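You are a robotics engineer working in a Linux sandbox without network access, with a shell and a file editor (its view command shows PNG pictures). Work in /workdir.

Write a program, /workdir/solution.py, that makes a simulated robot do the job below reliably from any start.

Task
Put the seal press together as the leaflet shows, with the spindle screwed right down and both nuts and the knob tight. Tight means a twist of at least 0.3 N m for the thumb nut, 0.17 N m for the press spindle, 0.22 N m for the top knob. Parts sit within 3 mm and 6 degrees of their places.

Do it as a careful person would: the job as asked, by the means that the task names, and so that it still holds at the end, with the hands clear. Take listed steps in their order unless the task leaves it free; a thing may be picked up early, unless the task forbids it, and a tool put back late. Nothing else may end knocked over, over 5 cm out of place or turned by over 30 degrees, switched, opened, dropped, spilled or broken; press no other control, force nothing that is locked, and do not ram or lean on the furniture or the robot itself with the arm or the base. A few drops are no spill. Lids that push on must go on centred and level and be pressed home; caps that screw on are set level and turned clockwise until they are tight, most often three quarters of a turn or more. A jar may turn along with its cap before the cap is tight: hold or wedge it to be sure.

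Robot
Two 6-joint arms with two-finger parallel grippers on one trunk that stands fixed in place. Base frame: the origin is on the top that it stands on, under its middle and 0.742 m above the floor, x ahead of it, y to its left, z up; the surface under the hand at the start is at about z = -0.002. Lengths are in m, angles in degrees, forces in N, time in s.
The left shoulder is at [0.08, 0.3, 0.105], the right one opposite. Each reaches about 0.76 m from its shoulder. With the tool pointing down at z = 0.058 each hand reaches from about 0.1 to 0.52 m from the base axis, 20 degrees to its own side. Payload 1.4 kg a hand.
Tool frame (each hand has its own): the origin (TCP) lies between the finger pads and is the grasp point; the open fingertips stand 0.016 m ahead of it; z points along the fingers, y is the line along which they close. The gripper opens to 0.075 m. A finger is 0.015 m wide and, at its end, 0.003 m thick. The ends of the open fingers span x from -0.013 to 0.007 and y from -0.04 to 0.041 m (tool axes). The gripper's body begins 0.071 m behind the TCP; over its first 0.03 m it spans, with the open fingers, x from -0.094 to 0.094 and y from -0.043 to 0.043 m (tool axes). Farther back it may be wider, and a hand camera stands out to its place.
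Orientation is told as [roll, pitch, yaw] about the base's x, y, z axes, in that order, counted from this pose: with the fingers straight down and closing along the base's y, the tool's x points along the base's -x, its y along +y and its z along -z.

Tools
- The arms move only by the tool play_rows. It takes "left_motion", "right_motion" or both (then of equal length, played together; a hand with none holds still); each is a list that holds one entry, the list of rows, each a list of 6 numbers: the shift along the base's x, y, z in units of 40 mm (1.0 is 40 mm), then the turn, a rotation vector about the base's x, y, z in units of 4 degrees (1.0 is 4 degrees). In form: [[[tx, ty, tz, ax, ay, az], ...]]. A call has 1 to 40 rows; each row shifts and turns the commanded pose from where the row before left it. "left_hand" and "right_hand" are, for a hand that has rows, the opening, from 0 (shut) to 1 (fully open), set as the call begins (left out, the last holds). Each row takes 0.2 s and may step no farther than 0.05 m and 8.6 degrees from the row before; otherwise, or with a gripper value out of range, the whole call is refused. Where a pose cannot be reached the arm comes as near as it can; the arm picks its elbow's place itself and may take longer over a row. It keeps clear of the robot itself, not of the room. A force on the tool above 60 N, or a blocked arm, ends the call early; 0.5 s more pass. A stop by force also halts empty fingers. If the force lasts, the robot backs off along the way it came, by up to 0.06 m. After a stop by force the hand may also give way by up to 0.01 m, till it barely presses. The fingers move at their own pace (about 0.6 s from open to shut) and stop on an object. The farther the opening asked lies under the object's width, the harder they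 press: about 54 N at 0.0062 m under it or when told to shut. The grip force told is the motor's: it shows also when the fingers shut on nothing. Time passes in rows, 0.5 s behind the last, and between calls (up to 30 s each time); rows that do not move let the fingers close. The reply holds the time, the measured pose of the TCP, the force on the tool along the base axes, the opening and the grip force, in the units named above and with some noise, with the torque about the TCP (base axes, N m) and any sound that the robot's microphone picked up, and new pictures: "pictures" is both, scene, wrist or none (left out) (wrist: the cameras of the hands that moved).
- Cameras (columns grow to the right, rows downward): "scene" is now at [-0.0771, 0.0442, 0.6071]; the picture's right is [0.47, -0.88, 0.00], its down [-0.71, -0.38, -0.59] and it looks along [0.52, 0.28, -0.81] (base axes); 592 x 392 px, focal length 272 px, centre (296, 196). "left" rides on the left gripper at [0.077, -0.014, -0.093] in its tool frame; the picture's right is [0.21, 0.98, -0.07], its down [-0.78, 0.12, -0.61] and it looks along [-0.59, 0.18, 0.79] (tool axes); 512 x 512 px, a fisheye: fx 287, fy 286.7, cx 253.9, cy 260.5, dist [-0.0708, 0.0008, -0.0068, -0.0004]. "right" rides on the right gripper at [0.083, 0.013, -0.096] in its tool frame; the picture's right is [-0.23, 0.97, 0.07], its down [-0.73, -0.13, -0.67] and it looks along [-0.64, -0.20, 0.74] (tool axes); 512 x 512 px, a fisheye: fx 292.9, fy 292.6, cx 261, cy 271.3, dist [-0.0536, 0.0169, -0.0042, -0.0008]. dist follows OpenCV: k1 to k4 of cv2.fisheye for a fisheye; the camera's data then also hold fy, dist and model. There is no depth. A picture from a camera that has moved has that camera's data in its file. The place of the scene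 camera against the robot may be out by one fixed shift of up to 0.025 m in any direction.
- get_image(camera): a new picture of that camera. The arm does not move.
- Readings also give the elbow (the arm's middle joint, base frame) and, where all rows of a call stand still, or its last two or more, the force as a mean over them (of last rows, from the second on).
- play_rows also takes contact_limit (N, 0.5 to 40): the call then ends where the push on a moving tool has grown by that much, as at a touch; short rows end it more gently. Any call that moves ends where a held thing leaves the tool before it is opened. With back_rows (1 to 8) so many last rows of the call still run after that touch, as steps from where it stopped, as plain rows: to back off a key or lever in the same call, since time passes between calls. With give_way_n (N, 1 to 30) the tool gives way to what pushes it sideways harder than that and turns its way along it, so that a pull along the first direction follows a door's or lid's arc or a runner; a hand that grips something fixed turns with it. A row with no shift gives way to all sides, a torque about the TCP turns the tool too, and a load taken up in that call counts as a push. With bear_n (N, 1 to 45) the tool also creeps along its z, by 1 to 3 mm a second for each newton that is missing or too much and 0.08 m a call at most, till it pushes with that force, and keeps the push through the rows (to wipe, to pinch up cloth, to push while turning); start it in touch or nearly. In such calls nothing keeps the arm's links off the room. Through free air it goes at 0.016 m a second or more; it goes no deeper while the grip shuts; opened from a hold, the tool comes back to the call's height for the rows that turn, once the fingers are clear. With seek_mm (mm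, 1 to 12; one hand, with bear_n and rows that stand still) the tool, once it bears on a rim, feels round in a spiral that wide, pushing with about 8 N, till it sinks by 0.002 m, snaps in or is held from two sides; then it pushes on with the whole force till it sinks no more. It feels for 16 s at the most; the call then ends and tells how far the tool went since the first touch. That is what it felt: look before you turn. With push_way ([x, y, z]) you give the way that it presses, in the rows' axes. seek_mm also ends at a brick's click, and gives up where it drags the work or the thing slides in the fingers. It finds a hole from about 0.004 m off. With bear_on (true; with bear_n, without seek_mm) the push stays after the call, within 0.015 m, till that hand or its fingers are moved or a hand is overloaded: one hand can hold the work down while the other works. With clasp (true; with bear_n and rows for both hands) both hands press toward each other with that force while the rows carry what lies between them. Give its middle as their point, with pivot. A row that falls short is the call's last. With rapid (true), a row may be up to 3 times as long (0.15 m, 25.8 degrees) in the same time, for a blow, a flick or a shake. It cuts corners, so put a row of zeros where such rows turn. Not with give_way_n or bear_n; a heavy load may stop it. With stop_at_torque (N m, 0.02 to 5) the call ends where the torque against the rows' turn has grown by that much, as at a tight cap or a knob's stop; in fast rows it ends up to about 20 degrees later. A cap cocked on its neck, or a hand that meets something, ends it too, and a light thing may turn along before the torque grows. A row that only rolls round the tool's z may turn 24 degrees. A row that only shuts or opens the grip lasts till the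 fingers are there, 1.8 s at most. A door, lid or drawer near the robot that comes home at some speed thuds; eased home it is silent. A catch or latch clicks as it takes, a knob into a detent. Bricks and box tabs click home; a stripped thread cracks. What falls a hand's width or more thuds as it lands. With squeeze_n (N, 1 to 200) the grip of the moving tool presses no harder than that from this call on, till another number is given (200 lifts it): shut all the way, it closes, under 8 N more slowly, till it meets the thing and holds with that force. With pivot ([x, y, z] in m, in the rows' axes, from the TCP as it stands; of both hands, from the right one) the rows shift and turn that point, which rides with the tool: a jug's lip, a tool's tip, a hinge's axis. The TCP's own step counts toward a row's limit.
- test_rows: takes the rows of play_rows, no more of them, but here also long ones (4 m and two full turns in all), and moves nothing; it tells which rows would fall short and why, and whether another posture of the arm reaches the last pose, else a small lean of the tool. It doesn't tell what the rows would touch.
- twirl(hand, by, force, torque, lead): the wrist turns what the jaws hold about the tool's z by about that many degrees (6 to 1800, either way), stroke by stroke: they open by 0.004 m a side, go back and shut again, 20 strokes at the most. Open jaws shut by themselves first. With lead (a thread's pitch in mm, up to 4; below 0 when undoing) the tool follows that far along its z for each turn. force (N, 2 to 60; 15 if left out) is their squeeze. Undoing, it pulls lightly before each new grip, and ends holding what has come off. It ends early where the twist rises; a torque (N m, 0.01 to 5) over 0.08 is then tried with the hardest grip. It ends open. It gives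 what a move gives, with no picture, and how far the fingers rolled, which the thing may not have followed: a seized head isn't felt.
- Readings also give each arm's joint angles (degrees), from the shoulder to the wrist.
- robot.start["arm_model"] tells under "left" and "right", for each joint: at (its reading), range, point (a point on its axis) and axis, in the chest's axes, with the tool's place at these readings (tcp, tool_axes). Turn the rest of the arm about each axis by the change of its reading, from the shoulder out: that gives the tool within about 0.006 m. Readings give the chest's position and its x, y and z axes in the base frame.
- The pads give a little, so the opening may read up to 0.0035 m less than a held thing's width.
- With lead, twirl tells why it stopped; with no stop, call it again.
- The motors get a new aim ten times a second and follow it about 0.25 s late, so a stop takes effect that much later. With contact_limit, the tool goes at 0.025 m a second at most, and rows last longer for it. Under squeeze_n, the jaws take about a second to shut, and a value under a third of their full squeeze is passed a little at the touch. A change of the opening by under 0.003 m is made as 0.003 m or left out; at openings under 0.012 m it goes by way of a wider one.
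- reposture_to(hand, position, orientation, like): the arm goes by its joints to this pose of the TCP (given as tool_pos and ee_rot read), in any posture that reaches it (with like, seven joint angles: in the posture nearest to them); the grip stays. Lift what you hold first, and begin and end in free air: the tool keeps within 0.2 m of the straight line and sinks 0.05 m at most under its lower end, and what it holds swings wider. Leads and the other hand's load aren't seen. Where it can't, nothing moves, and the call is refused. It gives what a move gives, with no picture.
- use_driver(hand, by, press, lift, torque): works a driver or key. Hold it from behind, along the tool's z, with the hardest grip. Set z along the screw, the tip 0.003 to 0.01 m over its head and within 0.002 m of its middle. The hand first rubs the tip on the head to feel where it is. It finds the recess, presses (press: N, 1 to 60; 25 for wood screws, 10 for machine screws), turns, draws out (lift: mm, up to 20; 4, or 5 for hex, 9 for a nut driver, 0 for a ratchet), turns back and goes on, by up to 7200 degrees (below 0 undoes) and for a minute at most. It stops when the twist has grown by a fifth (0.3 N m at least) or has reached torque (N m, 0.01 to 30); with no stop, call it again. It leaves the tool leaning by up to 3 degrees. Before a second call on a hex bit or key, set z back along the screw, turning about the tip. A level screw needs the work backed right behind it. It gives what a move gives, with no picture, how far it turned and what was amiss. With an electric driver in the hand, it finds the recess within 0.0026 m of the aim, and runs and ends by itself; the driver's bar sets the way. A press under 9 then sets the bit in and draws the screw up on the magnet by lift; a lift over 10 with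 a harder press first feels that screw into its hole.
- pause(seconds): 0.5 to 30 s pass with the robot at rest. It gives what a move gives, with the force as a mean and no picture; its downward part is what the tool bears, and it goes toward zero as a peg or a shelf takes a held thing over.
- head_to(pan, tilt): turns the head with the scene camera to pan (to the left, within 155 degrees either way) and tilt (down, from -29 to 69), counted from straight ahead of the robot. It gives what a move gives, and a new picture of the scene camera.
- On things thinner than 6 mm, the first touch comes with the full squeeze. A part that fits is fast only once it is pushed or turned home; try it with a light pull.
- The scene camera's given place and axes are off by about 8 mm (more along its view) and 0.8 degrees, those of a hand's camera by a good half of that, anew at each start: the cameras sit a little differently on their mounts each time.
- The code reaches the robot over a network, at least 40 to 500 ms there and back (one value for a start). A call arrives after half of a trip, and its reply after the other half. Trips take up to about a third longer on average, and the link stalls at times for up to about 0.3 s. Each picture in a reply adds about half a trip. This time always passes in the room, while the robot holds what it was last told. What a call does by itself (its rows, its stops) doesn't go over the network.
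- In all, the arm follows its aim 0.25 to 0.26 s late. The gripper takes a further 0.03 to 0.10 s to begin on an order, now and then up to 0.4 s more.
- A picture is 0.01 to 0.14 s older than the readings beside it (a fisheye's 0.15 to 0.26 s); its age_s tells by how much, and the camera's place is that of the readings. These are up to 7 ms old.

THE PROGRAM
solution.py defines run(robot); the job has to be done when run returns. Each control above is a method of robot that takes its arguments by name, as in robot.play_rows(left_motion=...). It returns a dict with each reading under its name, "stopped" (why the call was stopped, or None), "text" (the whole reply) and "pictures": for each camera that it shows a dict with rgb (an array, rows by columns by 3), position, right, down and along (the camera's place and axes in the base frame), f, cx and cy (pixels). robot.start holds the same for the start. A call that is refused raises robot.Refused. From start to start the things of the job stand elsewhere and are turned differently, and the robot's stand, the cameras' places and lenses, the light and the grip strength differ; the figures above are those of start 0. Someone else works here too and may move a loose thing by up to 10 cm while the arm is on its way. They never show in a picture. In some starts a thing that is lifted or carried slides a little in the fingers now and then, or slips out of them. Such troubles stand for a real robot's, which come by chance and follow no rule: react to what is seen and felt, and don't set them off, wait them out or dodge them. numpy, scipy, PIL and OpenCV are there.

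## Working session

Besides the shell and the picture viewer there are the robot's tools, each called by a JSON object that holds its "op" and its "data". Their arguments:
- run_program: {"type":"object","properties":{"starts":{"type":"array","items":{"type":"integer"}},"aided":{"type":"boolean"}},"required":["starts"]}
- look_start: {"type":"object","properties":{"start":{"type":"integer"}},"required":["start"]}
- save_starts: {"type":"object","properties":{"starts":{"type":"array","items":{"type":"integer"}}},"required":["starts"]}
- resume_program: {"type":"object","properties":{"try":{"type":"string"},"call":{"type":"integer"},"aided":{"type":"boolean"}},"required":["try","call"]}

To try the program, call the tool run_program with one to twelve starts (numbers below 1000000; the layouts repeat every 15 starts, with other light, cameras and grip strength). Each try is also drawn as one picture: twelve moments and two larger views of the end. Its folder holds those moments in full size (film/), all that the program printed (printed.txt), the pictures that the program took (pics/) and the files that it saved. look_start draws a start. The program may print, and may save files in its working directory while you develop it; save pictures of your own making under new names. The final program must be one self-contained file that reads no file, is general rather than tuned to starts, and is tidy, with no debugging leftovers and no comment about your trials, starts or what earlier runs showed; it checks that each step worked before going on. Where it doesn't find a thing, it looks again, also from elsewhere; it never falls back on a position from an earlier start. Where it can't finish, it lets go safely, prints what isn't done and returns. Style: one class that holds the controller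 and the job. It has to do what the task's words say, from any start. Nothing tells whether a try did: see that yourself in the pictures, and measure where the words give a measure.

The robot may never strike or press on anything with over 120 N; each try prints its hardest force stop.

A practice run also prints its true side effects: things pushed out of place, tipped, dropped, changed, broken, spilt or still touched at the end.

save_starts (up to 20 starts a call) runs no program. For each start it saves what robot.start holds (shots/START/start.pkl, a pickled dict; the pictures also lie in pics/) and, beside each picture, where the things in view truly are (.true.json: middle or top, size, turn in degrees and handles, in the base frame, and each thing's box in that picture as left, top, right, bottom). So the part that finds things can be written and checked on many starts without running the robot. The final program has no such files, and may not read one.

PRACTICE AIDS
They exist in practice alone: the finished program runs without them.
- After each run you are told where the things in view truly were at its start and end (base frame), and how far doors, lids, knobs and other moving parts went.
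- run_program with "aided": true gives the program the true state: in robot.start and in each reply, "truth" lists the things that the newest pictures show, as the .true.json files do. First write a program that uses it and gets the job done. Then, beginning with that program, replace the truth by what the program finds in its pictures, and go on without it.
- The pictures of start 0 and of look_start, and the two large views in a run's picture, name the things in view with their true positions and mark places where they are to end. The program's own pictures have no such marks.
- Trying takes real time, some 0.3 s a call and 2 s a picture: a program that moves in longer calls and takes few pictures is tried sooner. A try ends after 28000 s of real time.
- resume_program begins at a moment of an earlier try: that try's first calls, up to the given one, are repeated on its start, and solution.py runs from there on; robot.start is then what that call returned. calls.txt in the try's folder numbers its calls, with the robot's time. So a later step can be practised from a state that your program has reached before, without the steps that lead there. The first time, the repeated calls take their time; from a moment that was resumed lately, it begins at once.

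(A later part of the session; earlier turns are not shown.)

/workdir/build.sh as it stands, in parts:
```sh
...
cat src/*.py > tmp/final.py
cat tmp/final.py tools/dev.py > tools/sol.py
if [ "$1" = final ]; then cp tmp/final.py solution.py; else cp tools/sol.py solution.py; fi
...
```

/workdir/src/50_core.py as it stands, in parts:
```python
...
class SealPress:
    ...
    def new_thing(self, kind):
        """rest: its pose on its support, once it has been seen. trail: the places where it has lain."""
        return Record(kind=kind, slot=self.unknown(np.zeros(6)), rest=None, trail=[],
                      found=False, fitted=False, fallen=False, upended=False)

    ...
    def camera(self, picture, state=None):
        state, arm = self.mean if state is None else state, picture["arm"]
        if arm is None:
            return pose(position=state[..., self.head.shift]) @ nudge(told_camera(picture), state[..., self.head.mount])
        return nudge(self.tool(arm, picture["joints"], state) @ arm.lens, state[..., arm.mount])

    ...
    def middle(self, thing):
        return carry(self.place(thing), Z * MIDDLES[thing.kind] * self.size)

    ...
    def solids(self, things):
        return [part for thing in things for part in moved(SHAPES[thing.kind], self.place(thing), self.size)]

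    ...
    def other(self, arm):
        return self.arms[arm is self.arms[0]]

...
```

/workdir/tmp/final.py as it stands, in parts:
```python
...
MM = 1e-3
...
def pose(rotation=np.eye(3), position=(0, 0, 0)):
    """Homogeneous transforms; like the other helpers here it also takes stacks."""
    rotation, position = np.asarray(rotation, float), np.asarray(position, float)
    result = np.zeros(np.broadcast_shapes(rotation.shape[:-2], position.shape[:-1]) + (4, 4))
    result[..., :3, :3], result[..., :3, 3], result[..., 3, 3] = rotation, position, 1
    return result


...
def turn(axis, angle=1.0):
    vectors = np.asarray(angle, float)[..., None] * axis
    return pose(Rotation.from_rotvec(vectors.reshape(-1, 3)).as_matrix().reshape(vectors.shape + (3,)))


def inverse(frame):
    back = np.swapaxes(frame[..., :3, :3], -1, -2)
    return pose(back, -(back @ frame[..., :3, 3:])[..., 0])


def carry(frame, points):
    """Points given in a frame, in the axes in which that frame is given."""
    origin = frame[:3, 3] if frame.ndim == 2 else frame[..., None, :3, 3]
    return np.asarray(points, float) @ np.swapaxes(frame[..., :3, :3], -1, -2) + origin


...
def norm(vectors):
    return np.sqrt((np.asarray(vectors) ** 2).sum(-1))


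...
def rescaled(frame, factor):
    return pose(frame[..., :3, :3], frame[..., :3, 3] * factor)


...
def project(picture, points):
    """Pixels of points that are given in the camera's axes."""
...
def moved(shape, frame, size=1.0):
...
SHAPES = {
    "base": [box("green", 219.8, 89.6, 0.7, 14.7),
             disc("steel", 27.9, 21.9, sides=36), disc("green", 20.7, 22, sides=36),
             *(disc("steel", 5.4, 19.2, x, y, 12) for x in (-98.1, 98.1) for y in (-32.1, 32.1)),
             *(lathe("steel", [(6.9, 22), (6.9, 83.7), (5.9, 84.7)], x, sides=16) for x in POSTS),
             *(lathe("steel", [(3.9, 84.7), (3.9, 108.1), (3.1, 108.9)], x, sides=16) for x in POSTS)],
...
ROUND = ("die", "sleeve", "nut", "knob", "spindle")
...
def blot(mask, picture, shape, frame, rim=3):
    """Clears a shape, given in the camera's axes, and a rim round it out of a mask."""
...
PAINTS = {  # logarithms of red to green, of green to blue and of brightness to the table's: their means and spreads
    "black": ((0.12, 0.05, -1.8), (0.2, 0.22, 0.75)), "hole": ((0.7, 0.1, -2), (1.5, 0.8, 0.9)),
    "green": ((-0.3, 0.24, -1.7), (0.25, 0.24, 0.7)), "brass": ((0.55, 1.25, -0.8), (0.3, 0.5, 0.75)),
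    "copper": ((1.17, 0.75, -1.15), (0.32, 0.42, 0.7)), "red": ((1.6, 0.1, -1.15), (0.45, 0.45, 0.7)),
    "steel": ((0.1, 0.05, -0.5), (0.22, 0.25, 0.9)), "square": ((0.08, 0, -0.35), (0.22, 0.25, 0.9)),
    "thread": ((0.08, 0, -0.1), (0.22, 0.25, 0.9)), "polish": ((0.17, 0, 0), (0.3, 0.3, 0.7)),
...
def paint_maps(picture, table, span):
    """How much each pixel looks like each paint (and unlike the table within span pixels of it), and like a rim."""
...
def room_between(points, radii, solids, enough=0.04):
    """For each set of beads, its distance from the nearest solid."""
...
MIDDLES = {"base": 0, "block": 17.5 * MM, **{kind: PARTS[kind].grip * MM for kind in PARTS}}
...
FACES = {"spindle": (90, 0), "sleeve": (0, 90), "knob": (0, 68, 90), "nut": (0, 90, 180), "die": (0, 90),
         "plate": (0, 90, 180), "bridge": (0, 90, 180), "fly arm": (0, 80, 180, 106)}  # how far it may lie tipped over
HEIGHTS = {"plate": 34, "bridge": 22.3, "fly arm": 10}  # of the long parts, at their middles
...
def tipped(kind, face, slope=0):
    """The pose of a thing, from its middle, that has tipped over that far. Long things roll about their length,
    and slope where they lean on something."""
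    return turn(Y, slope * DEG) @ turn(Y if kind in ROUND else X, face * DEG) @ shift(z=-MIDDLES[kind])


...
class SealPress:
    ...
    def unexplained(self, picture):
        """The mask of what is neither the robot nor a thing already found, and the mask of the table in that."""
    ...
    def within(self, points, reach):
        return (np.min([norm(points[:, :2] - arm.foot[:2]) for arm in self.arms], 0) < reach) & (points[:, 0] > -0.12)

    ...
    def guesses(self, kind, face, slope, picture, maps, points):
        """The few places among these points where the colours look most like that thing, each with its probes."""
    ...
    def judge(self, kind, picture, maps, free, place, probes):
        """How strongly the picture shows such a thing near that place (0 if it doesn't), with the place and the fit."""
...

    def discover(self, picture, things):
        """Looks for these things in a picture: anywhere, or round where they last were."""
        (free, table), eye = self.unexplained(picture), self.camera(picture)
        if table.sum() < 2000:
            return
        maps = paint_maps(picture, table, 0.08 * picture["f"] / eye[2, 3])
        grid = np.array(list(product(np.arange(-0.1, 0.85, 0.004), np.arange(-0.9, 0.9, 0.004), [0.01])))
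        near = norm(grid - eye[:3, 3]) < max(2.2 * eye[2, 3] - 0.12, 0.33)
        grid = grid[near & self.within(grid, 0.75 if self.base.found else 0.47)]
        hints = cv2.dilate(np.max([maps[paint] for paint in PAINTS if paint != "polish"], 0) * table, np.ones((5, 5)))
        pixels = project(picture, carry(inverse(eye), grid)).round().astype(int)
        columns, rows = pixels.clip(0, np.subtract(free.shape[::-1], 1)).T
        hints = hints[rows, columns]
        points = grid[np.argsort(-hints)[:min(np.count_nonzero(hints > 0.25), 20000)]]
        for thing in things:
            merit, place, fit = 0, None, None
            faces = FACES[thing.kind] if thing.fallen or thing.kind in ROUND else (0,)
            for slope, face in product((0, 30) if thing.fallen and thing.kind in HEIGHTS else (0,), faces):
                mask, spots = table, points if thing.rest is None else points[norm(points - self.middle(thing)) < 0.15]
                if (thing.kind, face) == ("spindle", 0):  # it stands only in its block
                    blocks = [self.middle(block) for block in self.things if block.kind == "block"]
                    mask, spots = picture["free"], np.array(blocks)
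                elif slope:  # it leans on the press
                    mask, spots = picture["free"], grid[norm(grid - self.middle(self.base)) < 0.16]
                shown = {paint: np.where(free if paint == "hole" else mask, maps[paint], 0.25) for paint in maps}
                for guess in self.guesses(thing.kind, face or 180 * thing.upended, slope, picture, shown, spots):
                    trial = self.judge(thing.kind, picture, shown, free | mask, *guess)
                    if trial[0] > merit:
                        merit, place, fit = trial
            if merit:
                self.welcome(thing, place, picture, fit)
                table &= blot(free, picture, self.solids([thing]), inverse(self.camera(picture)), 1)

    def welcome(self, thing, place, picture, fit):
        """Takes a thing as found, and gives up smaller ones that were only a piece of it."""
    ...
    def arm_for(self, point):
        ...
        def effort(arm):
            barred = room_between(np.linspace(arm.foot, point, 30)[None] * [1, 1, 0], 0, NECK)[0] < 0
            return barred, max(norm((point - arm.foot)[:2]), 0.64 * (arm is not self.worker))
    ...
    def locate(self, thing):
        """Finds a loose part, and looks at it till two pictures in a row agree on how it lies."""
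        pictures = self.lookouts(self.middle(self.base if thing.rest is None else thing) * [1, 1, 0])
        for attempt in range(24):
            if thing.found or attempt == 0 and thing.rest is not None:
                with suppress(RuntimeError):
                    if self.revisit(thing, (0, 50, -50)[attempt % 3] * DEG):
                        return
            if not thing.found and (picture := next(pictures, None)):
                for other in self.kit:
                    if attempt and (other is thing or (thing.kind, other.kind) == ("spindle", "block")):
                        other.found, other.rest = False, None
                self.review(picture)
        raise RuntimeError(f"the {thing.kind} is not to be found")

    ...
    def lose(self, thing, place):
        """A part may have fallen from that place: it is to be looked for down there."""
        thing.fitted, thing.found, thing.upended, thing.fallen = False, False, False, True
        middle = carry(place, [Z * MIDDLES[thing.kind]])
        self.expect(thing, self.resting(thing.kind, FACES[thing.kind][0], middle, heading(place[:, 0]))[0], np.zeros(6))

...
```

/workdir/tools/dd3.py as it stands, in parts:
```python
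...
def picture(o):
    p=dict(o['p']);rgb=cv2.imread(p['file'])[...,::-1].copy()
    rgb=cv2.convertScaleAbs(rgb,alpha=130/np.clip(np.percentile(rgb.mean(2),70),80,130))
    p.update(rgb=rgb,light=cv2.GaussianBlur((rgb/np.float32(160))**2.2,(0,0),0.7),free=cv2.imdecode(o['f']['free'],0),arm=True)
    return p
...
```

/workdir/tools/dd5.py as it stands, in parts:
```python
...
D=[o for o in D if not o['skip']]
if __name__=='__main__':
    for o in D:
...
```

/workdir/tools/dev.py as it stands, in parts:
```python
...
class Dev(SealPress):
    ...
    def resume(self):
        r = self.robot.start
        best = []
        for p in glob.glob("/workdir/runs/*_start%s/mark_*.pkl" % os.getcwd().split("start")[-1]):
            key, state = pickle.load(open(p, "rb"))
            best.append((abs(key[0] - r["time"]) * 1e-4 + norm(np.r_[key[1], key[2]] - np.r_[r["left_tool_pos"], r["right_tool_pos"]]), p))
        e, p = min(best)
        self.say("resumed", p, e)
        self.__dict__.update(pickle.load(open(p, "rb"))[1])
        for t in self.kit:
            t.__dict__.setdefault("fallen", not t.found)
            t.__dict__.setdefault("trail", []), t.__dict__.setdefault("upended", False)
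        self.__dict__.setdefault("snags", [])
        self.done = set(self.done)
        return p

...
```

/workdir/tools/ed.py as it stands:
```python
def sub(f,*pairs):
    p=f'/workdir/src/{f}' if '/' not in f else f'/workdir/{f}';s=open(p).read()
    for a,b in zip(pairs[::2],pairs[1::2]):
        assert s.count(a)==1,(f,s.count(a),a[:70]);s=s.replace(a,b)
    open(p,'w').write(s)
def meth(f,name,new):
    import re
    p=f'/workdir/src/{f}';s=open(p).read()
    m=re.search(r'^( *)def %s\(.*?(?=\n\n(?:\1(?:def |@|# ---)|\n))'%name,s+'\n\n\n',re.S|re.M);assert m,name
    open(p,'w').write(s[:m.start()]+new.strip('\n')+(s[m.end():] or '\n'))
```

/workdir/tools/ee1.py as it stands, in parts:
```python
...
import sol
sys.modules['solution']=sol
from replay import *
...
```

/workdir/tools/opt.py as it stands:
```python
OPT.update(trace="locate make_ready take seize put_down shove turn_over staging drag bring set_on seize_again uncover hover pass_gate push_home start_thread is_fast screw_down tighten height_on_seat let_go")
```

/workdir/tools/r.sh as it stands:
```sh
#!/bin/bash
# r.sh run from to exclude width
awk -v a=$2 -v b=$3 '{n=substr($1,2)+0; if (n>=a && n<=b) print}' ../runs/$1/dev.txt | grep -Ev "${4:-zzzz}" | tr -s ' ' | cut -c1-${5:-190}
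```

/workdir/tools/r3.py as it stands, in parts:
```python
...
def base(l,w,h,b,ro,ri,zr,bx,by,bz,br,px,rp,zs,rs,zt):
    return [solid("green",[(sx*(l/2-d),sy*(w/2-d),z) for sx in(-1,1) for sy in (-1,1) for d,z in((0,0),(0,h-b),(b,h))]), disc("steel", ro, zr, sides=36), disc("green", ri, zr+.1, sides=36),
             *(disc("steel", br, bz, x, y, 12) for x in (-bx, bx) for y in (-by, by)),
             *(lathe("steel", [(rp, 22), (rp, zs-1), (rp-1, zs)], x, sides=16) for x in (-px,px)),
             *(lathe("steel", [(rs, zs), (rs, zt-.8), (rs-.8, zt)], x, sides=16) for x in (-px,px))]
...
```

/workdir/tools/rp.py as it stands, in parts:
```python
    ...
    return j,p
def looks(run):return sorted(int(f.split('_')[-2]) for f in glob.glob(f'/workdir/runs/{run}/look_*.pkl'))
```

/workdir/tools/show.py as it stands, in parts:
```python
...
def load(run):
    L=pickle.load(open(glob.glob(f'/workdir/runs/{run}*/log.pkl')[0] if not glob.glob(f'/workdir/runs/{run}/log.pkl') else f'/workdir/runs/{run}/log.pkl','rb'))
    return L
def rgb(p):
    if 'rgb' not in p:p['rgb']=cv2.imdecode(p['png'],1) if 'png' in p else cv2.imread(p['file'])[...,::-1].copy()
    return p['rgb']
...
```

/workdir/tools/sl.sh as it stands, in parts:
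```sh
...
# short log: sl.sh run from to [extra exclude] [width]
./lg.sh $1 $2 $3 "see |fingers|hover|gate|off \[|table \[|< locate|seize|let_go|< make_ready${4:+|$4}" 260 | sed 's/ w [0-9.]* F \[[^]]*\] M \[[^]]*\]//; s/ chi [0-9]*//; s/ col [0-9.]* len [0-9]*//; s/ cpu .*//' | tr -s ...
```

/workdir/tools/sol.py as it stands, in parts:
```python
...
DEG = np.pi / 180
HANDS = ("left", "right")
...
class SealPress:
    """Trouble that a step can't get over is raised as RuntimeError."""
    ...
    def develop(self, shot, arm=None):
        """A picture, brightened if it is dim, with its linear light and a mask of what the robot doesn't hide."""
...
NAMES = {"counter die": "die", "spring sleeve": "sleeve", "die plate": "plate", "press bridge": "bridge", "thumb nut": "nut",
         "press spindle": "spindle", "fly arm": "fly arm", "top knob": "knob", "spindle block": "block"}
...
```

```bash
cd /workdir && cp -r src tmp/src_060 && grep -n "resting(\|is_leaning\|\.fallen\|upended" src/*.py | cut -c1-170; sed -n 1,80p src/10_geometry.py; grep -ln "resting(" tools/*.py
```

```text
src/45_parts.py:45:def is_leaning(kind, place):
src/50_core.py:81:                      found=False, fitted=False, fallen=False, upended=False)
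src/60_find.py:18:    def resting(self, kind, face, points, spins, slope=0):
src/60_find.py:39:            frames = inverse(self.camera(picture)) @ self.resting(kind, face, spots, spin, slope)
src/60_find.py:47:                yield self.resting(kind, face, likely[[index]], spins[spin] + flip, slope)[0], probes
src/60_find.py:53:        askew = 6 if is_leaning(kind, place) else 1.5
src/60_find.py:81:            faces = FACES[thing.kind] if thing.fallen or thing.kind in ROUND else (0,)
src/60_find.py:82:            for slope, face in product((0, 30) if thing.fallen and thing.kind in HEIGHTS else (0,), faces):
src/60_find.py:90:                for guess in self.guesses(thing.kind, face or 180 * thing.upended, slope, picture, shown, spots):
src/60_find.py:100:        for askew in [0] if thing is self.base else [1.5, 12][int(is_leaning(thing.kind, place)):1 + thing.fallen]:
src/70_job.py:177:        places = self.resting(thing.kind, face, self.middle(self.base) + np.c_[(*spots, 0 * spins)], spins)
src/70_job.py:240:        if kind in ROUND or place[2, 2] > 0.5 or is_leaning(kind, place):
src/70_job.py:400:                thing.upended = False
src/70_job.py:576:        thing.upended = thing.fallen  # it looks much the same upside down
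src/70_job.py:643:        thing.fitted, thing.found, thing.upended, thing.fallen = False, False, False, True
src/70_job.py:645:        self.expect(thing, self.resting(thing.kind, FACES[thing.kind][0], middle, heading(place[:, 0]))[0], np.zeros(6))
"""Puts the seal press together: counter die, sleeves, die plate, bridge, nuts, spindle, fly arm, knob.

Every thing is a few convex solids whose outline is fitted to the pictures. All fits feed one Kalman filter, which
estimates the arms' errors, the cameras' mounts, the size of the kit and the places of the things. The arm nearer to
the base does the fitting; the other one only fetches what lies out of its reach. The arms are soft, so touch is read
mainly from how far the hand stays behind its aim. Lengths are in m and angles in radians unless told otherwise.
"""
from contextlib import suppress
from itertools import product
from types import SimpleNamespace as Record

import cv2
import numpy as np
from scipy.spatial import ConvexHull
from scipy.spatial.transform import Rotation

MM = 1e-3
DEG = np.pi / 180
HANDS = ("left", "right")
X, Y, Z = np.eye(3)


# ---------------------------------------------------------------- poses and cameras

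def pose(rotation=np.eye(3), position=(0, 0, 0)):
    """Homogeneous transforms; like the other helpers here it also takes stacks."""
    rotation, position = np.asarray(rotation, float), np.asarray(position, float)
    result = np.zeros(np.broadcast_shapes(rotation.shape[:-2], position.shape[:-1]) + (4, 4))
    result[..., :3, :3], result[..., :3, 3], result[..., 3, 3] = rotation, position, 1
    return result


def shift(x=0, y=0, z=0):
    return pose(position=np.stack(np.broadcast_arrays(x, y, z), -1))


def turn(axis, angle=1.0):
    vectors = np.asarray(angle, float)[..., None] * axis
    return pose(Rotation.from_rotvec(vectors.reshape(-1, 3)).as_matrix().reshape(vectors.shape + (3,)))


def inverse(frame):
    back = np.swapaxes(frame[..., :3, :3], -1, -2)
    return pose(back, -(back @ frame[..., :3, 3:])[..., 0])


def carry(frame, points):
    """Points given in a frame, in the axes in which that frame is given."""
    origin = frame[:3, 3] if frame.ndim == 2 else frame[..., None, :3, 3]
    return np.asarray(points, float) @ np.swapaxes(frame[..., :3, :3], -1, -2) + origin


def nudge(frame, step):
    return frame @ pose(position=step[..., :3]) @ turn(step[..., 3:])


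def gap(first, second):
    """The step, in the first frame's axes, that nudges it onto the second."""
    change = inverse(first) @ second
    return np.concatenate([change[..., :3, 3], Rotation.from_matrix(change[..., :3, :3]).as_rotvec()], -1)


def norm(vectors):
    return np.sqrt((np.asarray(vectors) ** 2).sum(-1))


def unit(vectors):
    return vectors / (norm(vectors)[..., None] + 1e-15)


def heading(vector):
    return np.arctan2(vector[..., 1], vector[..., 0])


def wrap(angle, period=2 * np.pi):
    return (angle + period / 2) % period - period / 2


def rescaled(frame, factor):
    return pose(frame[..., :3, :3], frame[..., :3, 3] * factor)
tools/mc.py
tools/neck.py
tools/sol.py
tools/tv1.py
```

```bash
cd /workdir/tools; n=$(grep "TROUBLE" ../runs/060_start195/dev.txt | head -1 | sed 's/\[\([0-9]*\).*/\1/'); ./r.sh 060_start195 $((n-2)) $((n+160)) "see |hover|is_fast|height_on|MARK" 170 | head -50
```

```text
[473 768s] < seize None w 23.7 F [-1.0 3.0 4.2] M [-0.08 -0.03 0.02] tcp [62.8 137.5 16.7] part [-260.8 211. 0.4] tilt [-0. -0.] yaw -43.2 [0.061 0.138 0.005] yaw 29.0 ti
[474 769s] STOPPED play_rows stopped in row 4 (left hand): the held thing left the tool; the commanded pose is now the measured one
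[474 769s] !!! TROUBLE the left arm stopped in row 4 (left hand): the held thing left the tool; the commanded pose is now the measured one @ fit>take>move_by>glide
[480 776s] > make_ready nut 62
[480 776s] > locate nut
[482 779s] FOUND nut True face 0 sc 0.99 col 0.90 len 110 chi 0 [62. 136. 8.] err [1.5 1. 0.7] true [0.06 0.135 0.005] yaw 27.0 tilt 0
[482 779s] not found ['spindle']
[484 786s] FOUND nut True face 0 sc 0.95 col 0.88 len 110 chi 1 [62. 136. 8.] err [1.9 0.8 0.6] true [0.06 0.135 0.005] yaw 27.0 tilt 0
[484 786s] FOUND spindle True face 0 sc 0.68 col 0.78 len 173 chi 1 [187. 21. 42.] err [1.1 1.5 1.] true [0.186 0.02 0.034] yaw -139.0 tilt 0
[484 786s] < locate None w 75.0 F [0.8 -2.5 1.4] M [0.0 -0.02 -0.04] tcp [62.1 138.2 98.3] [0.06 0.135 0.005] yaw 27.0 tilt 0
[484 786s] < make_ready [-0.6 0.8 18.6] w 75.0 F [0.8 -2.5 1.4] M [0.0 -0.02 -0.04] tcp [62.1 138.2 98.3] [0.06 0.135 0.005] yaw 27.0 tilt 0
[484 786s] > take left nut [-0.6 0.8 18.6]
[484 786s] > seize left nut [-0.6 0.8 18.6]
[493 801s] < seize None w 24.0 F [-0.7 1.8 4.7] M [-0.04 -0.11 0.06] tcp [61.8 135.1 16.9] part [-263.7 209.5 0.2] tilt [0.1 -0.1] yaw -45.0 [0.06 0.135 0.005] yaw 27.0 t
[495 803s] < take None w 24.0 F [0.7 0.9 -2.4] M [-0.03 0.01 -0.01] tcp [59.3 136.6 53.8] part [-264.5 212.6 40.] tilt [0.4 0.3] yaw -44.8 [0.056 0.137 0.042] yaw 27.0 ti
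[495 803s] > bring nut 62 [-0.6 0.8 18.6]
[497 810s] < bring [57.5 0. 94.5] w 24.0 F [-4.9 1.2 -2.4] M [-0.02 -0.01 -0.05] tcp [414. 208.5 129.] part [63.5 1.5 121.4] tilt [0.6 -0.5] yaw 60.1 [0.411 0.207 0.119] 
[497 810s] > set_on nut [57.5 0. 94.5]
[497 810s] > start_thread left [57.5 0. 94.5] 0.1010
[513 834s] < start_thread None w 23.7 F [4.3 -2.5 5.3] M [0.2 0.31 0.05] tcp [413.8 207.6 116.1] part [62.3 0.2 107.7] tilt [0.8 0.3] yaw -119.7 [0.412 0.206 0.106] yaw -
[513 834s] > let_go left True 0.0300
[515 837s] < let_go None w 35.7 F [0.7 -0.4 -1.7] M [0.06 -0.02 0.07] tcp [416.5 209. 144.8]
[515 837s] < set_on None w 35.7 F [0.7 -0.4 -1.7] M [0.06 -0.02 0.07] tcp [416.5 209. 144.8] [0.412 0.206 0.106] yaw -49.0 tilt 0
[519 846s] > screw_down nut 62
[559 964s] STOPPED play_rows stopped in row 14 (left hand): the torque grew by the amount asked; the commanded pose is now the measured one
[560 965s] > tighten nut [412.8 207. 111.] -0.5465 arr(47,) 0.3500
[570 976s] < tighten (-0.1745,True) w 37.2 F [4.6 -0.5 0.0] M [0.07 -0.07 0.05] tcp [413.7 207.5 110.9] [0.412 0.206 0.1] yaw 138.0 tilt 0
[571 978s] < screw_down None w 37.2 F [-2.5 0.7 -2.0] M [-0.08 -0.02 -0.05] tcp [412. 210. 144.3] [0.412 0.206 0.1] yaw 138.0 tilt 0
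[573 980s] k 0.9258 table [-1.29] base [372.57 166.67 -1.99] 44.33
[573 980s] left off [0.01 -0.61 -0.17 -3.52 0.29 1.36] shift [-12.01 -0.54 2.73] give [0.06 0.1 0.36 1.23] play [-0.01 -0.03 -0.02 -0.01 0.03 -0. ] mount [0.87 3.54 -1.85
[573 980s] > make_ready spindle 0
[573 980s] > locate spindle
[575 984s] FOUND spindle True face 0 sc 0.78 col 0.56 len 213 chi 1 [187. 21. 42.] err [1.1 0.6 0.9] true [0.186 0.02 0.034] yaw -139.0 tilt 0
[575 984s] < locate None w 75.0 F [-3.1 4.6 -1.1] M [-0.03 0.01 0.04] tcp [186. 21.6 132.6] [0.186 0.02 0.034] yaw -139.0 tilt 0
[575 984s] < make_ready [-0.3 1. 46.4] w 75.0 F [-3.1 4.6 -1.1] M [-0.03 0.01 0.04] tcp [186. 21.6 132.6] [0.186 0.02 0.034] yaw -139.0 tilt 0
[575 984s] > take left spindle [-0.3 1. 46.4]
[575 984s] > seize left spindle [-0.3 1. 46.4]
[584 998s] < seize None w 27.6 F [-0.1 1.6 4.4] M [-0.05 0.04 0.02] tcp [187.1 22.1 50.7] part [-253. 26.8 6.9] tilt [0.3 0.8] yaw -38.2 [0.186 0.02 0.034] yaw -139.0 til
[586 1001s] < take None w 27.6 F [0.5 0.9 -4.8] M [-0.02 0.0 -0.03] tcp [185.8 20.9 91.3] part [-254.8 26.6 50.9] tilt [0.1 1.] yaw -38.6 [0.184 0.019 0.073] yaw -139.0 t
[586 1001s] > bring spindle 0 [-0.3 1. 46.4]
[588 1006s] < bring [0.3 -0.4 70.3] w 27.6 F [-4.9 0.8 -4.9] M [0.02 -0.03 0.09] tcp [370.7 170.1 155.2] part [1.4 3. 119.6] tilt [0.1 0.2] yaw 0.8 [0.37 0.168 0.139] yaw
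[588 1006s] > set_on spindle [0.3 -0.4 70.3]
[588 1006s] > pass_gate left [0.3 -0.4 70.3] 0.0981
[598 1021s] < pass_gate [0.3 -0.4 70.3] w 27.6 F [5.1 -2.2 -0.3] M [0.04 0.02 0.06] tcp [371.8 166.3 138.] part [-0.6 -0.7 100.8] tilt [0.1 0.1] yaw -0.0 [0.371 0.165 0.1
[598 1021s] > push_home left [0.3 -0.4 85.1]
[605 1027s] < push_home None w 27.6 F [5.6 -1.5 5.1] M [0.03 0.2 0.01] tcp [371.6 166.9 127.] part [-0.4 -0.1 88.9] tilt [0.2 -0.] yaw -0.0 [0.37 0.165 0.111] yaw -101.0 
[605 1027s] > let_go left True 0.0300
[607 1030s] < let_go None w 39.6 F [-3.9 2.2 -3.1] M [0.01 -0.02 0.02] tcp [374.1 165.4 156.7]
[607 1030s] < set_on None w 39.6 F [-3.9 2.2 -3.1] M [0.01 -0.02 0.02] tcp [374.1 165.4 156.7] [0.37 0.165 0.111] yaw -101.0 tilt 0
[613 1042s] > screw_down spindle 0
```

```bash
cd /workdir/tools; n=$(grep "TROUBLE" ../runs/060_start195/dev.txt | tail -1 | sed 's/\[\([0-9]*\).*/\1/'); ./r.sh 060_start195 $((n-118)) $((n+60)) "see (base|nut|sleeve|plate|bridge|die|block|fly|spindle|cand)|> |height_on|MARK|see knob" 240 | sed 's/ w [0-9.]* F/ F/; s/M \[[^]]*\] //; s/tcp \[[^]]*\] //' | head -48
```

```text
[711 1266s] < pass_gate [-0.2 0.1 117.5] F [0.3 -0.3 -3.2] part [0.1 0.9 130.] tilt [-0.6 0.1] yaw 120.1 [0.37 0.165 0.129] yaw -16.0 tilt 1
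[718 1274s] < push_home None F [5.7 -3.0 1.1] part [0.1 -0.1 128.3] tilt [-0.4 0.2] yaw 120.5 [0.371 0.165 0.128] yaw -15.0 tilt 1
[720 1276s] < let_go None F [-4.9 2.2 -2.8] tcp [373.8 167. 168.4]
[720 1276s] < set_on None F [-4.9 2.2 -2.8] [0.371 0.165 0.128] yaw -15.0 tilt 0
[722 1279s] k 0.9246 table [-1.14] base [372.39 166.71 -1.84] 44.33
[722 1279s] left off [-0.02 -0.62 -0.39 -3.37 0.33 1.31] shift [-12.09 -0.4 1.99] give [0.06 0.12 0.29 1.15] play [-0.02 -0.02 -0.01 -0. 0.04 0.01] mount [0.9 3.69 -1.76 0.3 -0.07 0.61]
[724 1282s] FOUND knob True face 0 sc 0.86 col 0.71 len 137 chi 0 [416. 290. 15.] err [0.8 1.2 0.5] true [0.415 0.289 0.011] yaw 62.0 tilt 0
[724 1282s] < locate None F [-0.3 0.1 2.1] [0.415 0.289 0.011] yaw 62.0 tilt 0
[724 1282s] < make_ready [-2.1 3.4 24.8] F [-0.3 0.1 2.1] [0.415 0.289 0.011] yaw 62.0 tilt 0
[733 1300s] < seize None F [1.8 1.3 1.7] part [127.5 62.5 0.2] tilt [-0. 0.2] yaw -42.9 [0.416 0.289 0.011] yaw 62.0 tilt 0
[735 1303s] < take None F [-0.1 -0.4 -2.8] part [131.5 75.9 35.3] tilt [-0.2 -0.1] yaw -42.6 [0.409 0.299 0.043] yaw 63.0 tilt 0
[737 1309s] < bring [-0.1 0.1 125.7] F [-3.6 1.0 -2.0] part [-3.5 0.3 157.2] tilt [-0.1 0.5] yaw 44.8 [0.369 0.163 0.156] yaw 151.0 tilt 0
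[743 1319s] < hover None F [2.4 -1.1 0.2] part [0.2 0.8 146.4] tilt [-0. -0.3] yaw 45.3 [0.371 0.166 0.146] yaw 158.0 tilt 7
[754 1333s] < is_fast False F [3.6 -0.9 2.3] part [0.1 -2.6 156.6] tilt [0.4 1.4] yaw -84.8 [0.373 0.164 0.155] yaw 28.0 tilt 8
[759 1342s] < hover None F [3.3 -1.1 1.4] part [-0.8 0.4 149.] tilt [-0.2 0.3] yaw 45.4 [0.37 0.165 0.148] yaw 159.0 tilt 7
[772 1359s] < is_fast False F [4.1 -0.9 1.7] part [1.3 -0.3 154.1] tilt [0.5 1.3] yaw -84.6 [0.372 0.166 0.153] yaw 29.0 tilt 8
[778 1370s] < hover None F [4.5 -2.1 1.8] part [0.3 0.9 148.9] tilt [-0.8 0.1] yaw 45.1 [0.371 0.167 0.148] yaw 160.0 tilt 8
[790 1386s] < is_fast False F [2.3 0.0 0.9] part [1.7 -1.8 155.1] tilt [0.9 1.8] yaw -84.8 [0.373 0.164 0.153] yaw 30.0 tilt 9
[797 1398s] < hover None F [3.1 -2.0 2.2] part [0.7 -2.2 148.9] tilt [-0.3 0.5] yaw 45.2 [0.373 0.165 0.147] yaw 162.0 tilt 5
[808 1413s] < is_fast False F [-4.7 -0.2 -3.1] part [3.7 -4.5 157.1] tilt [1.8 0.5] yaw -79.8 [0.376 0.164 0.155] yaw 37.0 tilt 6
[814 1424s] < hover None F [4.2 -1.6 2.1] part [1.2 1.3 147.7] tilt [0.1 0.2] yaw 45.1 [0.371 0.168 0.147] yaw 162.0 tilt 4
[826 1440s] < is_fast False F [4.0 -0.4 2.3] part [1.4 -0.8 156.5] tilt [0.2 1.9] yaw -84.9 [0.372 0.164 0.155] yaw 32.0 tilt 5
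[827 1443s] !!! TROUBLE the knob does not catch its thread @ fit>set_on>start_thread
[832 1454s] < hover None F [0.2 0.0 1.8] part [-173.8 -25.5 11.7] tilt [-0.1 0.7] yaw -45.4 [0.274 0.036 0.02] yaw 72.0 tilt 4
[840 1463s] < let_go None F [0.7 0.0 -3.1] tcp [276.7 37.5 64.1]
[840 1463s] < put_down None F [0.7 0.0 -3.1] tcp [276.7 37.5 64.1]
[842 1466s] FOUND knob True face 0 sc 0.97 col 0.75 len 113 chi 0 [275. 36. 15.] err [1.3 1.8 0.8] true [0.274 0.034 0.011] yaw 72.0 tilt 0
[842 1466s] < locate None F [-2.6 3.6 -1.1] [0.274 0.034 0.011] yaw 72.0 tilt 0
[842 1466s] < make_ready [-1.2 1.7 24.9] F [-2.6 3.6 -1.1] [0.274 0.034 0.011] yaw 72.0 tilt 0
[846 1478s] FOUND knob True face 0 sc 0.99 col 0.76 len 115 chi 0 [276. 36. 15.] err [1.6 1.8 0.8] true [0.274 0.034 0.011] yaw 72.0 tilt 0
[846 1478s] < locate None F [0.0 -0.3 1.3] [0.274 0.034 0.011] yaw 72.0 tilt 0
[846 1478s] < make_ready [-2.2 2.1 25.] F [0.0 -0.3 1.3] [0.274 0.034 0.011] yaw 72.0 tilt 0
[855 1494s] < seize None F [0.3 -1.4 4.7] part [-173.4 -28.9 0.4] tilt [0. 0.] yaw -44.2 [0.275 0.035 0.011] yaw 72.0 tilt 0
[857 1497s] < take None F [0.2 0.3 -2.0] part [-177.4 -18.7 37.] tilt [-0. -0.] yaw -44.0 [0.266 0.039 0.044] yaw 73.0 tilt 0
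[859 1503s] < bring [0. -0.3 125.5] F [0.1 -0.8 0.5] part [3.5 -0.6 155.3] tilt [0.2 -0.1] yaw 30.2 [0.373 0.167 0.154] yaw 147.0 tilt 0
[865 1513s] < hover None F [0.7 -0.7 -0.9] part [0.8 0. 148.2] tilt [-0.2 0.1] yaw 30.1 [0.371 0.166 0.147] yaw 147.0 tilt 1
[875 1528s] < is_fast True F [7.3 -2.6 2.4] part [0.2 0.3 144.5] tilt [2.1 -0.2] yaw -99.6 [0.37 0.165 0.142] yaw 18.0 tilt 0
[875 1528s] < start_thread None F [7.3 -2.6 2.4] part [0.2 0.3 144.5] tilt [2.1 -0.2] yaw -99.6 [0.37 0.165 0.142] yaw 18.0 tilt 0
[877 1532s] < let_go None F [0.7 -0.8 -2.3] tcp [374.9 171.8 184.]
[877 1532s] < set_on None F [0.7 -0.8 -2.3] [0.371 0.165 0.142] yaw 18.0 tilt 0
```

```bash
cd /workdir/tools && export OMP_NUM_THREADS=1 OPENBLAS_NUM_THREADS=1 && python - <<'E'
from ed import *
meth('60_find.py','resting','''
    def resting(self, kind, face, points, spins, slope=0):
        """Poses of a thing that lies on that face with its middle over these points, whose heights count from the
        table."""
        rest = rescaled(tipped(kind, face, slope), self.size)
        height = self.table_height - min(part.corners[:, 2].min() for part in moved(SHAPES[kind], rest, self.size))
        return pose(position=points + height * Z) @ turn(Z, spins) @ rest

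    def lodgings(self, thing, picture, grid):
        """Points on and beside the other things, and the mask in which a thing that has lodged there would show."""
        others = self.solids(other for other in self.kit if other.found)
        spots = [grid[room_between(grid[:, None], 0, others, 0.07) < 0.07]]
        for part in others:
            tops = spots[0] + (part.corners[:, 2].max() - 0.5 * MM) * Z
            inside = (tops @ part.planes[:, :3].T + part.planes[:, 3] < 0).all(1)
            spots.append(tops[inside] - self.table_height * Z)
        alike = [part for part in others if part.paint == SHAPES[thing.kind][0].paint and thing.kind in ROUND]
        return np.vstack(spots), blot(picture["free"].copy(), picture, alike + self.furniture,
                                      inverse(self.camera(picture)), 1)

    def lies(self, thing, picture, table, points, grid):
        """The ways in which a thing may lie: on which face, how sloping, over which points and within which mask."""
        ways = [(0, points if thing.rest is None else points[norm(points - self.middle(thing)) < 0.15], table)]
        if thing.fallen and thing.kind in HEIGHTS:  # it may lean on the press
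            ways.append((30, grid[norm(grid - self.middle(self.base)) < 0.16], picture["free"]))
        if thing.missed:
            lodgings = self.lodgings(thing, picture, grid)
            ways += [(slope, *lodgings) for slope in (0, 15, 30)]
        for face in FACES[thing.kind] if thing.fallen or thing.kind in ROUND else (0,):
            if (thing.kind, face) == ("spindle", 0):  # it stands only in its block
                blocks = [(*self.middle(block)[:2], 5.5 * self.mm) for block in self.things if block.kind == "block"]
                yield face, 0, np.array(blocks), picture["free"]
            else:
                yield from ((face or 180 * thing.upended, *way) for way in ways)
''')
meth('60_find.py','discover','''
    def discover(self, picture, things):
        """Looks for these things in a picture: anywhere, or round where they last were."""
        (free, table), eye = self.unexplained(picture), self.camera(picture)
        grid = np.array(list(product(np.arange(-0.1, 0.85, 0.004), np.arange(-0.9, 0.9, 0.004), [0])))
        near = norm(grid + 0.01 * Z - eye[:3, 3]) < max(2.2 * eye[2, 3] - 0.12, 0.33)
        grid = grid[near & self.within(grid, 0.75 if self.base.found else 0.47)]
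        if table.sum() < 2000 or not len(grid):
            return
        maps = paint_maps(picture, table, 0.08 * picture["f"] / eye[2, 3])
        hints = cv2.dilate(np.max([maps[paint] for paint in PAINTS if paint != "polish"], 0) * table, np.ones((5, 5)))
        pixels = project(picture, carry(inverse(eye), grid + 0.01 * Z)).round().astype(int)
        columns, rows = pixels.clip(0, np.subtract(free.shape[::-1], 1)).T
        hints = hints[rows, columns]
        points = grid[np.argsort(-hints)[:min(np.count_nonzero(hints > 0.25), 20000)]]
        for thing in things:
            merit, place, fit = 0, None, None
            for face, slope, spots, mask in self.lies(thing, picture, table, points, grid):
                shown = {paint: np.where(free | mask if paint == "hole" else mask, maps[paint], 0.25) for paint in maps}
                for guess in self.guesses(thing.kind, face, slope, picture, shown, spots):
                    trial = self.judge(thing.kind, picture, shown, free | mask, *guess)
                    if trial[0] > merit:
                        merit, place, fit = trial
            if merit:
                self.welcome(thing, place, picture, fit)
                table &= blot(free, picture, self.solids([thing]), inverse(self.camera(picture)), 1)
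''')
sub('60_find.py','''        raise RuntimeError(f"the {thing.kind} is not to be found")''','''        thing.missed = True
        raise RuntimeError(f"the {thing.kind} is not to be found")''')
sub('50_core.py','fallen=False, upended=False)','fallen=False, upended=False, missed=False)',
 '''"""rest: its pose on its support, once it has been seen. trail: the places where it has lain."""''',
 '''"""rest: its pose on its support, once it has been seen. trail: the places where it has lain.
        missed: a search of the bare table has failed."""''')
sub('70_job.py','''self.middle(self.base) + np.c_[(*spots, 0 * spins)], spins)''','''self.middle(self.base) * FLAT + np.c_[(*spots, 0 * spins)], spins)''',
'''middle = carry(place, [Z * MIDDLES[thing.kind]])
''','''middle = carry(place, [Z * MIDDLES[thing.kind]]) * FLAT
''')
sub('10_geometry.py','X, Y, Z = np.eye(3)\n','X, Y, Z = np.eye(3)\nFLAT = X + Y\n')
sub('tools/dev.py','t.__dict__.setdefault("upended", False)','t.__dict__.setdefault("upended", False), t.__dict__.setdefault("missed", t.fallen and t.rest is None)')
E
cd ..; sed -i 's/ \* \[1, 1, 0\]/ * FLAT/' src/*.py; grep -n "FLAT" src/*.py | cut -c1-150; ./build.sh; awk 'length>120' tmp/final.py; cat tools/tv1.py | head -30
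```

```text
src/10_geometry.py:21:FLAT = X + Y
src/60_find.py:164:            barred = room_between(np.linspace(arm.foot, point, 30)[None] * FLAT, 0, NECK)[0] < 0
src/60_find.py:205:        pictures = self.lookouts(self.tool(self.worker, self.worker.parking)[:3, 3] * FLAT)
src/60_find.py:233:        pictures = self.lookouts(self.middle(self.base if thing.rest is None else thing) * FLAT)
src/70_job.py:177:        places = self.resting(thing.kind, face, self.middle(self.base) * FLAT + np.c_[(*spots, 0 * spins)], spins)
src/70_job.py:644:        middle = carry(place, [Z * MIDDLES[thing.kind]]) * FLAT
from sol import *
class J(SealPress):
    def glide(s,arm,path,opening=None,rows=40):
        s.slow=rows==2
        s.minroom=s.clearance(arm,np.array(path),s.obstacles(arm),max(arm.width,opening or 0)).min()
        arm.joints=arm.aim=path[-1]
        if opening:arm.width=opening
    def look(s,arm):return None
run=sys.argv[1]
f=sorted(glob.glob(f'../runs/{run}/mark_*.pkl'))[0]
j=J.__new__(J);j.__dict__.update(pickle.load(open(f,'rb'))[1])
die=j.the('die');print(j.worker.hand,j.middle(die),j.middle(j.base))
for x in np.arange(-0.04,0.2,0.04):
    line=''
    for y in np.arange(0.48,-0.5,-0.04):
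        P=j.resting('die',0,np.array([[x,y,0]]),0)[0]
        if j.room_for(j.worker,die,[P])[0]<0.0:line+='  ##';continue
        j.expect(die,P,np.zeros(6))
        for a in j.arms:a.joints=a.aim=a.parking
        out=''
        def tr(fn):
            try:fn();return 'x' if j.minroom<0 else 's' if j.slow else '.'
            except RuntimeError as e:return 'W' if 'clear way' in str(e) else 'L'
        arm=j.arm_for(j.middle(die))
        out+=tr(lambda:j.view(arm,j.middle(die),0.09))
        g=j.choose_grasp(die,P,0)
        if g is None:out+='-'
        else:
            lift=j.lifts('die',P,g)
            out+=tr(lambda:j.travel(j.worker,j.nearest_posture(j.worker,shift(*lift)@P@g),0.054))
```

```bash
cd /workdir/tools && export OMP_NUM_THREADS=1 OPENBLAS_NUM_THREADS=1 && cat > lodge.py <<'E'
# re-runs the search in logged pictures in which a fallen thing was sought; with and without lodgings
import sys,time
import sol
sys.modules['solution']=sol
from replay import *
def state(f,L):
    j=SealPress.__new__(SealPress); j.__dict__.update(pickle.load(open(f,'rb'))[1]); i=int(f.split('_')[-2]); j.reply=L[i][2]
    for t in j.kit:
        for k,v in dict(missed=False,upended=False,fallen=False,trail=[]).items(): t.__dict__.setdefault(k,v)
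    (cam,p),=j.reply['pictures'].items(); rgb(p)
    return j,j.develop(p,None if cam=='scene' else j.arms[HANDS.index(cam)])
def verdict(j,t):
    if not t.found: return 'none'
    T=[x for x in j.reply.get('truth') or [] if NAMES.get(x['name'])==t.kind]
    top=max(p.corners[:,2].max() for p in SHAPES[t.kind])*j.size; c=carry(j.place(t),[0,0,top/2]); face=np.arccos(j.place(t)[2,2].clip(-1,1))/DEG
    if not T: return f'?? {c.round(3)} f{face:.0f}'
    x=min(T,key=lambda x:norm(x['centre']-c)); e=norm(x['centre']-c)/MM
    return f"{'ok' if e<12 and abs(face-x['tilt'])<25 else 'BAD'} e{e:.0f} f{face:.0f}/{x['tilt']}"
if __name__=='__main__':
  for d in sorted(sum((glob.glob(f'/workdir/runs/{g}/dev.txt') for g in sys.argv[1:]),[])):
    run=d.split('/')[-2]
    if 'left the tool' not in open(d).read() and 'resumed' not in open(d).read(): continue
    try: L=load(run)
    except Exception: continue
    n=0
    for f in sorted(glob.glob(f'/workdir/runs/{run}/look_*.pkl')):
        S=pickle.load(open(f,'rb'))[1]
        ids=[i for i,t in enumerate(S['kit']) if t.__dict__.get('fallen') and not t.found]
        if not ids or n>=4: continue
        n+=1; out=[]
        for missed in (False,True):
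            j,pic=state(f,L); t=j.kit[ids[0]]; t.missed=missed; t0=time.process_time()
            j.discover(pic,[t]); out.append(f'{verdict(j,t):22s} {time.process_time()-t0:4.1f}s')
        print(run,f.split('_')[-2],f'{t.kind:8s}',*out,flush=True)
E
(timeout 560 python lodge.py '04[0-4]_*' > ../tmp/l1.txt 2>&1 &) ; timeout 560 python lodge.py '04[5-9]_*' '05*' '06*' > ../tmp/l2.txt 2>&1; sleep 5; cat ../tmp/l1.txt ../tmp/l2.txt
```

```text
042_start101 0049 die      ok e2 f0/0              3.0s ok e2 f0/0             13.5s
042_start101 0051 die      ok e2 f0/0              2.9s ok e2 f0/0             11.3s
042_start90 0259 plate    ok e4 f12/2            21.9s ok e4 f12/2            59.8s
042_start90 0261 plate    ok e4 f1/2             25.7s ok e4 f1/2             72.4s
042_start90 0278 plate    ok e6 f12/0            31.5s ok e6 f12/0            87.3s
042_start90 0303 plate    ok e4 f0/0             31.7s ok e4 f0/0             75.9s
046_start134 0175 sleeve   ok e7 f90/90            2.6s ok e7 f90/90           11.9s
046_start134 0177 sleeve   ok e7 f90/90            3.3s ok e7 f90/90           14.3s
046_start134 0179 sleeve   ok e7 f90/90            3.3s ok e7 f90/90           15.9s
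046_start134 0181 sleeve   ok e7 f90/90            3.4s ok e7 f90/90           15.1s
048_start138 0687 spindle  ok e3 f88/90            2.8s ok e3 f88/90            8.7s
048_start138 0689 spindle  ok e3 f89/90            2.9s ok e3 f89/90            8.9s
048_start144 0100 die      ok e4 f90/91            2.7s ok e4 f90/91           11.4s
048_start144 0102 die      ok e4 f91/91            2.7s ok e4 f91/91           10.9s
048_start144 0104 die      ok e4 f89/91            2.5s ok e4 f89/91           11.6s
048_start144 0106 die      ok e4 f90/91            2.9s ok e4 f90/91           13.4s
048_start145 0319 bridge   ok e3 f7/0             19.8s ok e3 f7/0             49.0s
048_start145 0321 bridge   ok e4 f1/0             14.5s ok e4 f1/0             19.3s
048_start145 0651 knob     ok e4 f0/0              3.8s ok e4 f0/0             20.3s
048_start145 0653 knob     ok e4 f0/0              5.0s ok e4 f0/0             13.6s
048_start149 0041 die      ?? [0.23 0.2  0.  ] f0  3.1s ?? [0.23 0.2  0.01] f13 13.4s
048_start149 0043 die      ?? [0.23 0.2  0.01] f0  3.4s ?? [0.23 0.2  0.01] f0 14.7s
048_start149 0191 sleeve   ok e7 f90/90            3.4s ok e6 f90/90           15.0s
048_start149 0193 sleeve   ok e7 f90/90            4.1s ok e7 f90/90           17.9s
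049_start149 0008 die      ?? [0.23 0.2  0.  ] f0  3.1s ?? [0.23 0.2  0.01] f14 12.7s
049_start149 0010 die      ?? [0.23 0.2  0.01] f0  3.4s ?? [0.23 0.2  0.01] f0 14.1s
049_start149 0109 die      BAD e2 f0/180           3.8s BAD e2 f0/180          16.1s
049_start149 0130 die      ?? [0.42 0.38 0.01] f0  3.2s ?? [0.42 0.38 0.01] f0 13.8s
```

```bash
cd /workdir/tools; pgrep -af lodge.py; wc -l ../tmp/l1.txt ../tmp/l2.txt; export OMP_NUM_THREADS=1 OPENBLAS_NUM_THREADS=1; timeout 500 python lodge.py '060_start196' '060_start195' '060_start198' 2>&1 | cut -c1-160; diff -rq ../src ../tmp/src_060
```

```text
   6 ../tmp/l1.txt
  22 ../tmp/l2.txt
  28 total
060_start195 0482 nut      ok e2 f0/0              3.0s ok e2 f0/0             13.5s
060_start195 0484 nut      ok e2 f0/0              3.0s ok e2 f0/0             14.0s
060_start196 0479 nut      none                    3.3s ok e10 f0/0            16.1s
060_start196 0481 nut      none                    2.6s ok e12 f15/0            9.7s
060_start196 0483 nut      none                    0.9s BAD e210 f165/0         3.5s
060_start196 0485 nut      none                    2.6s BAD e13 f0/0           10.4s
060_start198 0133 sleeve   ok e4 f90/90            2.9s ok e4 f90/90           13.9s
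060_start198 0135 sleeve   ok e2 f89/90            3.3s ok e2 f89/90           15.1s
Files ../src/10_geometry.py and ../tmp/src_060/10_geometry.py differ
Files ../src/50_core.py and ../tmp/src_060/50_core.py differ
Files ../src/60_find.py and ../tmp/src_060/60_find.py differ
Files ../src/70_job.py and ../tmp/src_060/70_job.py differ
```

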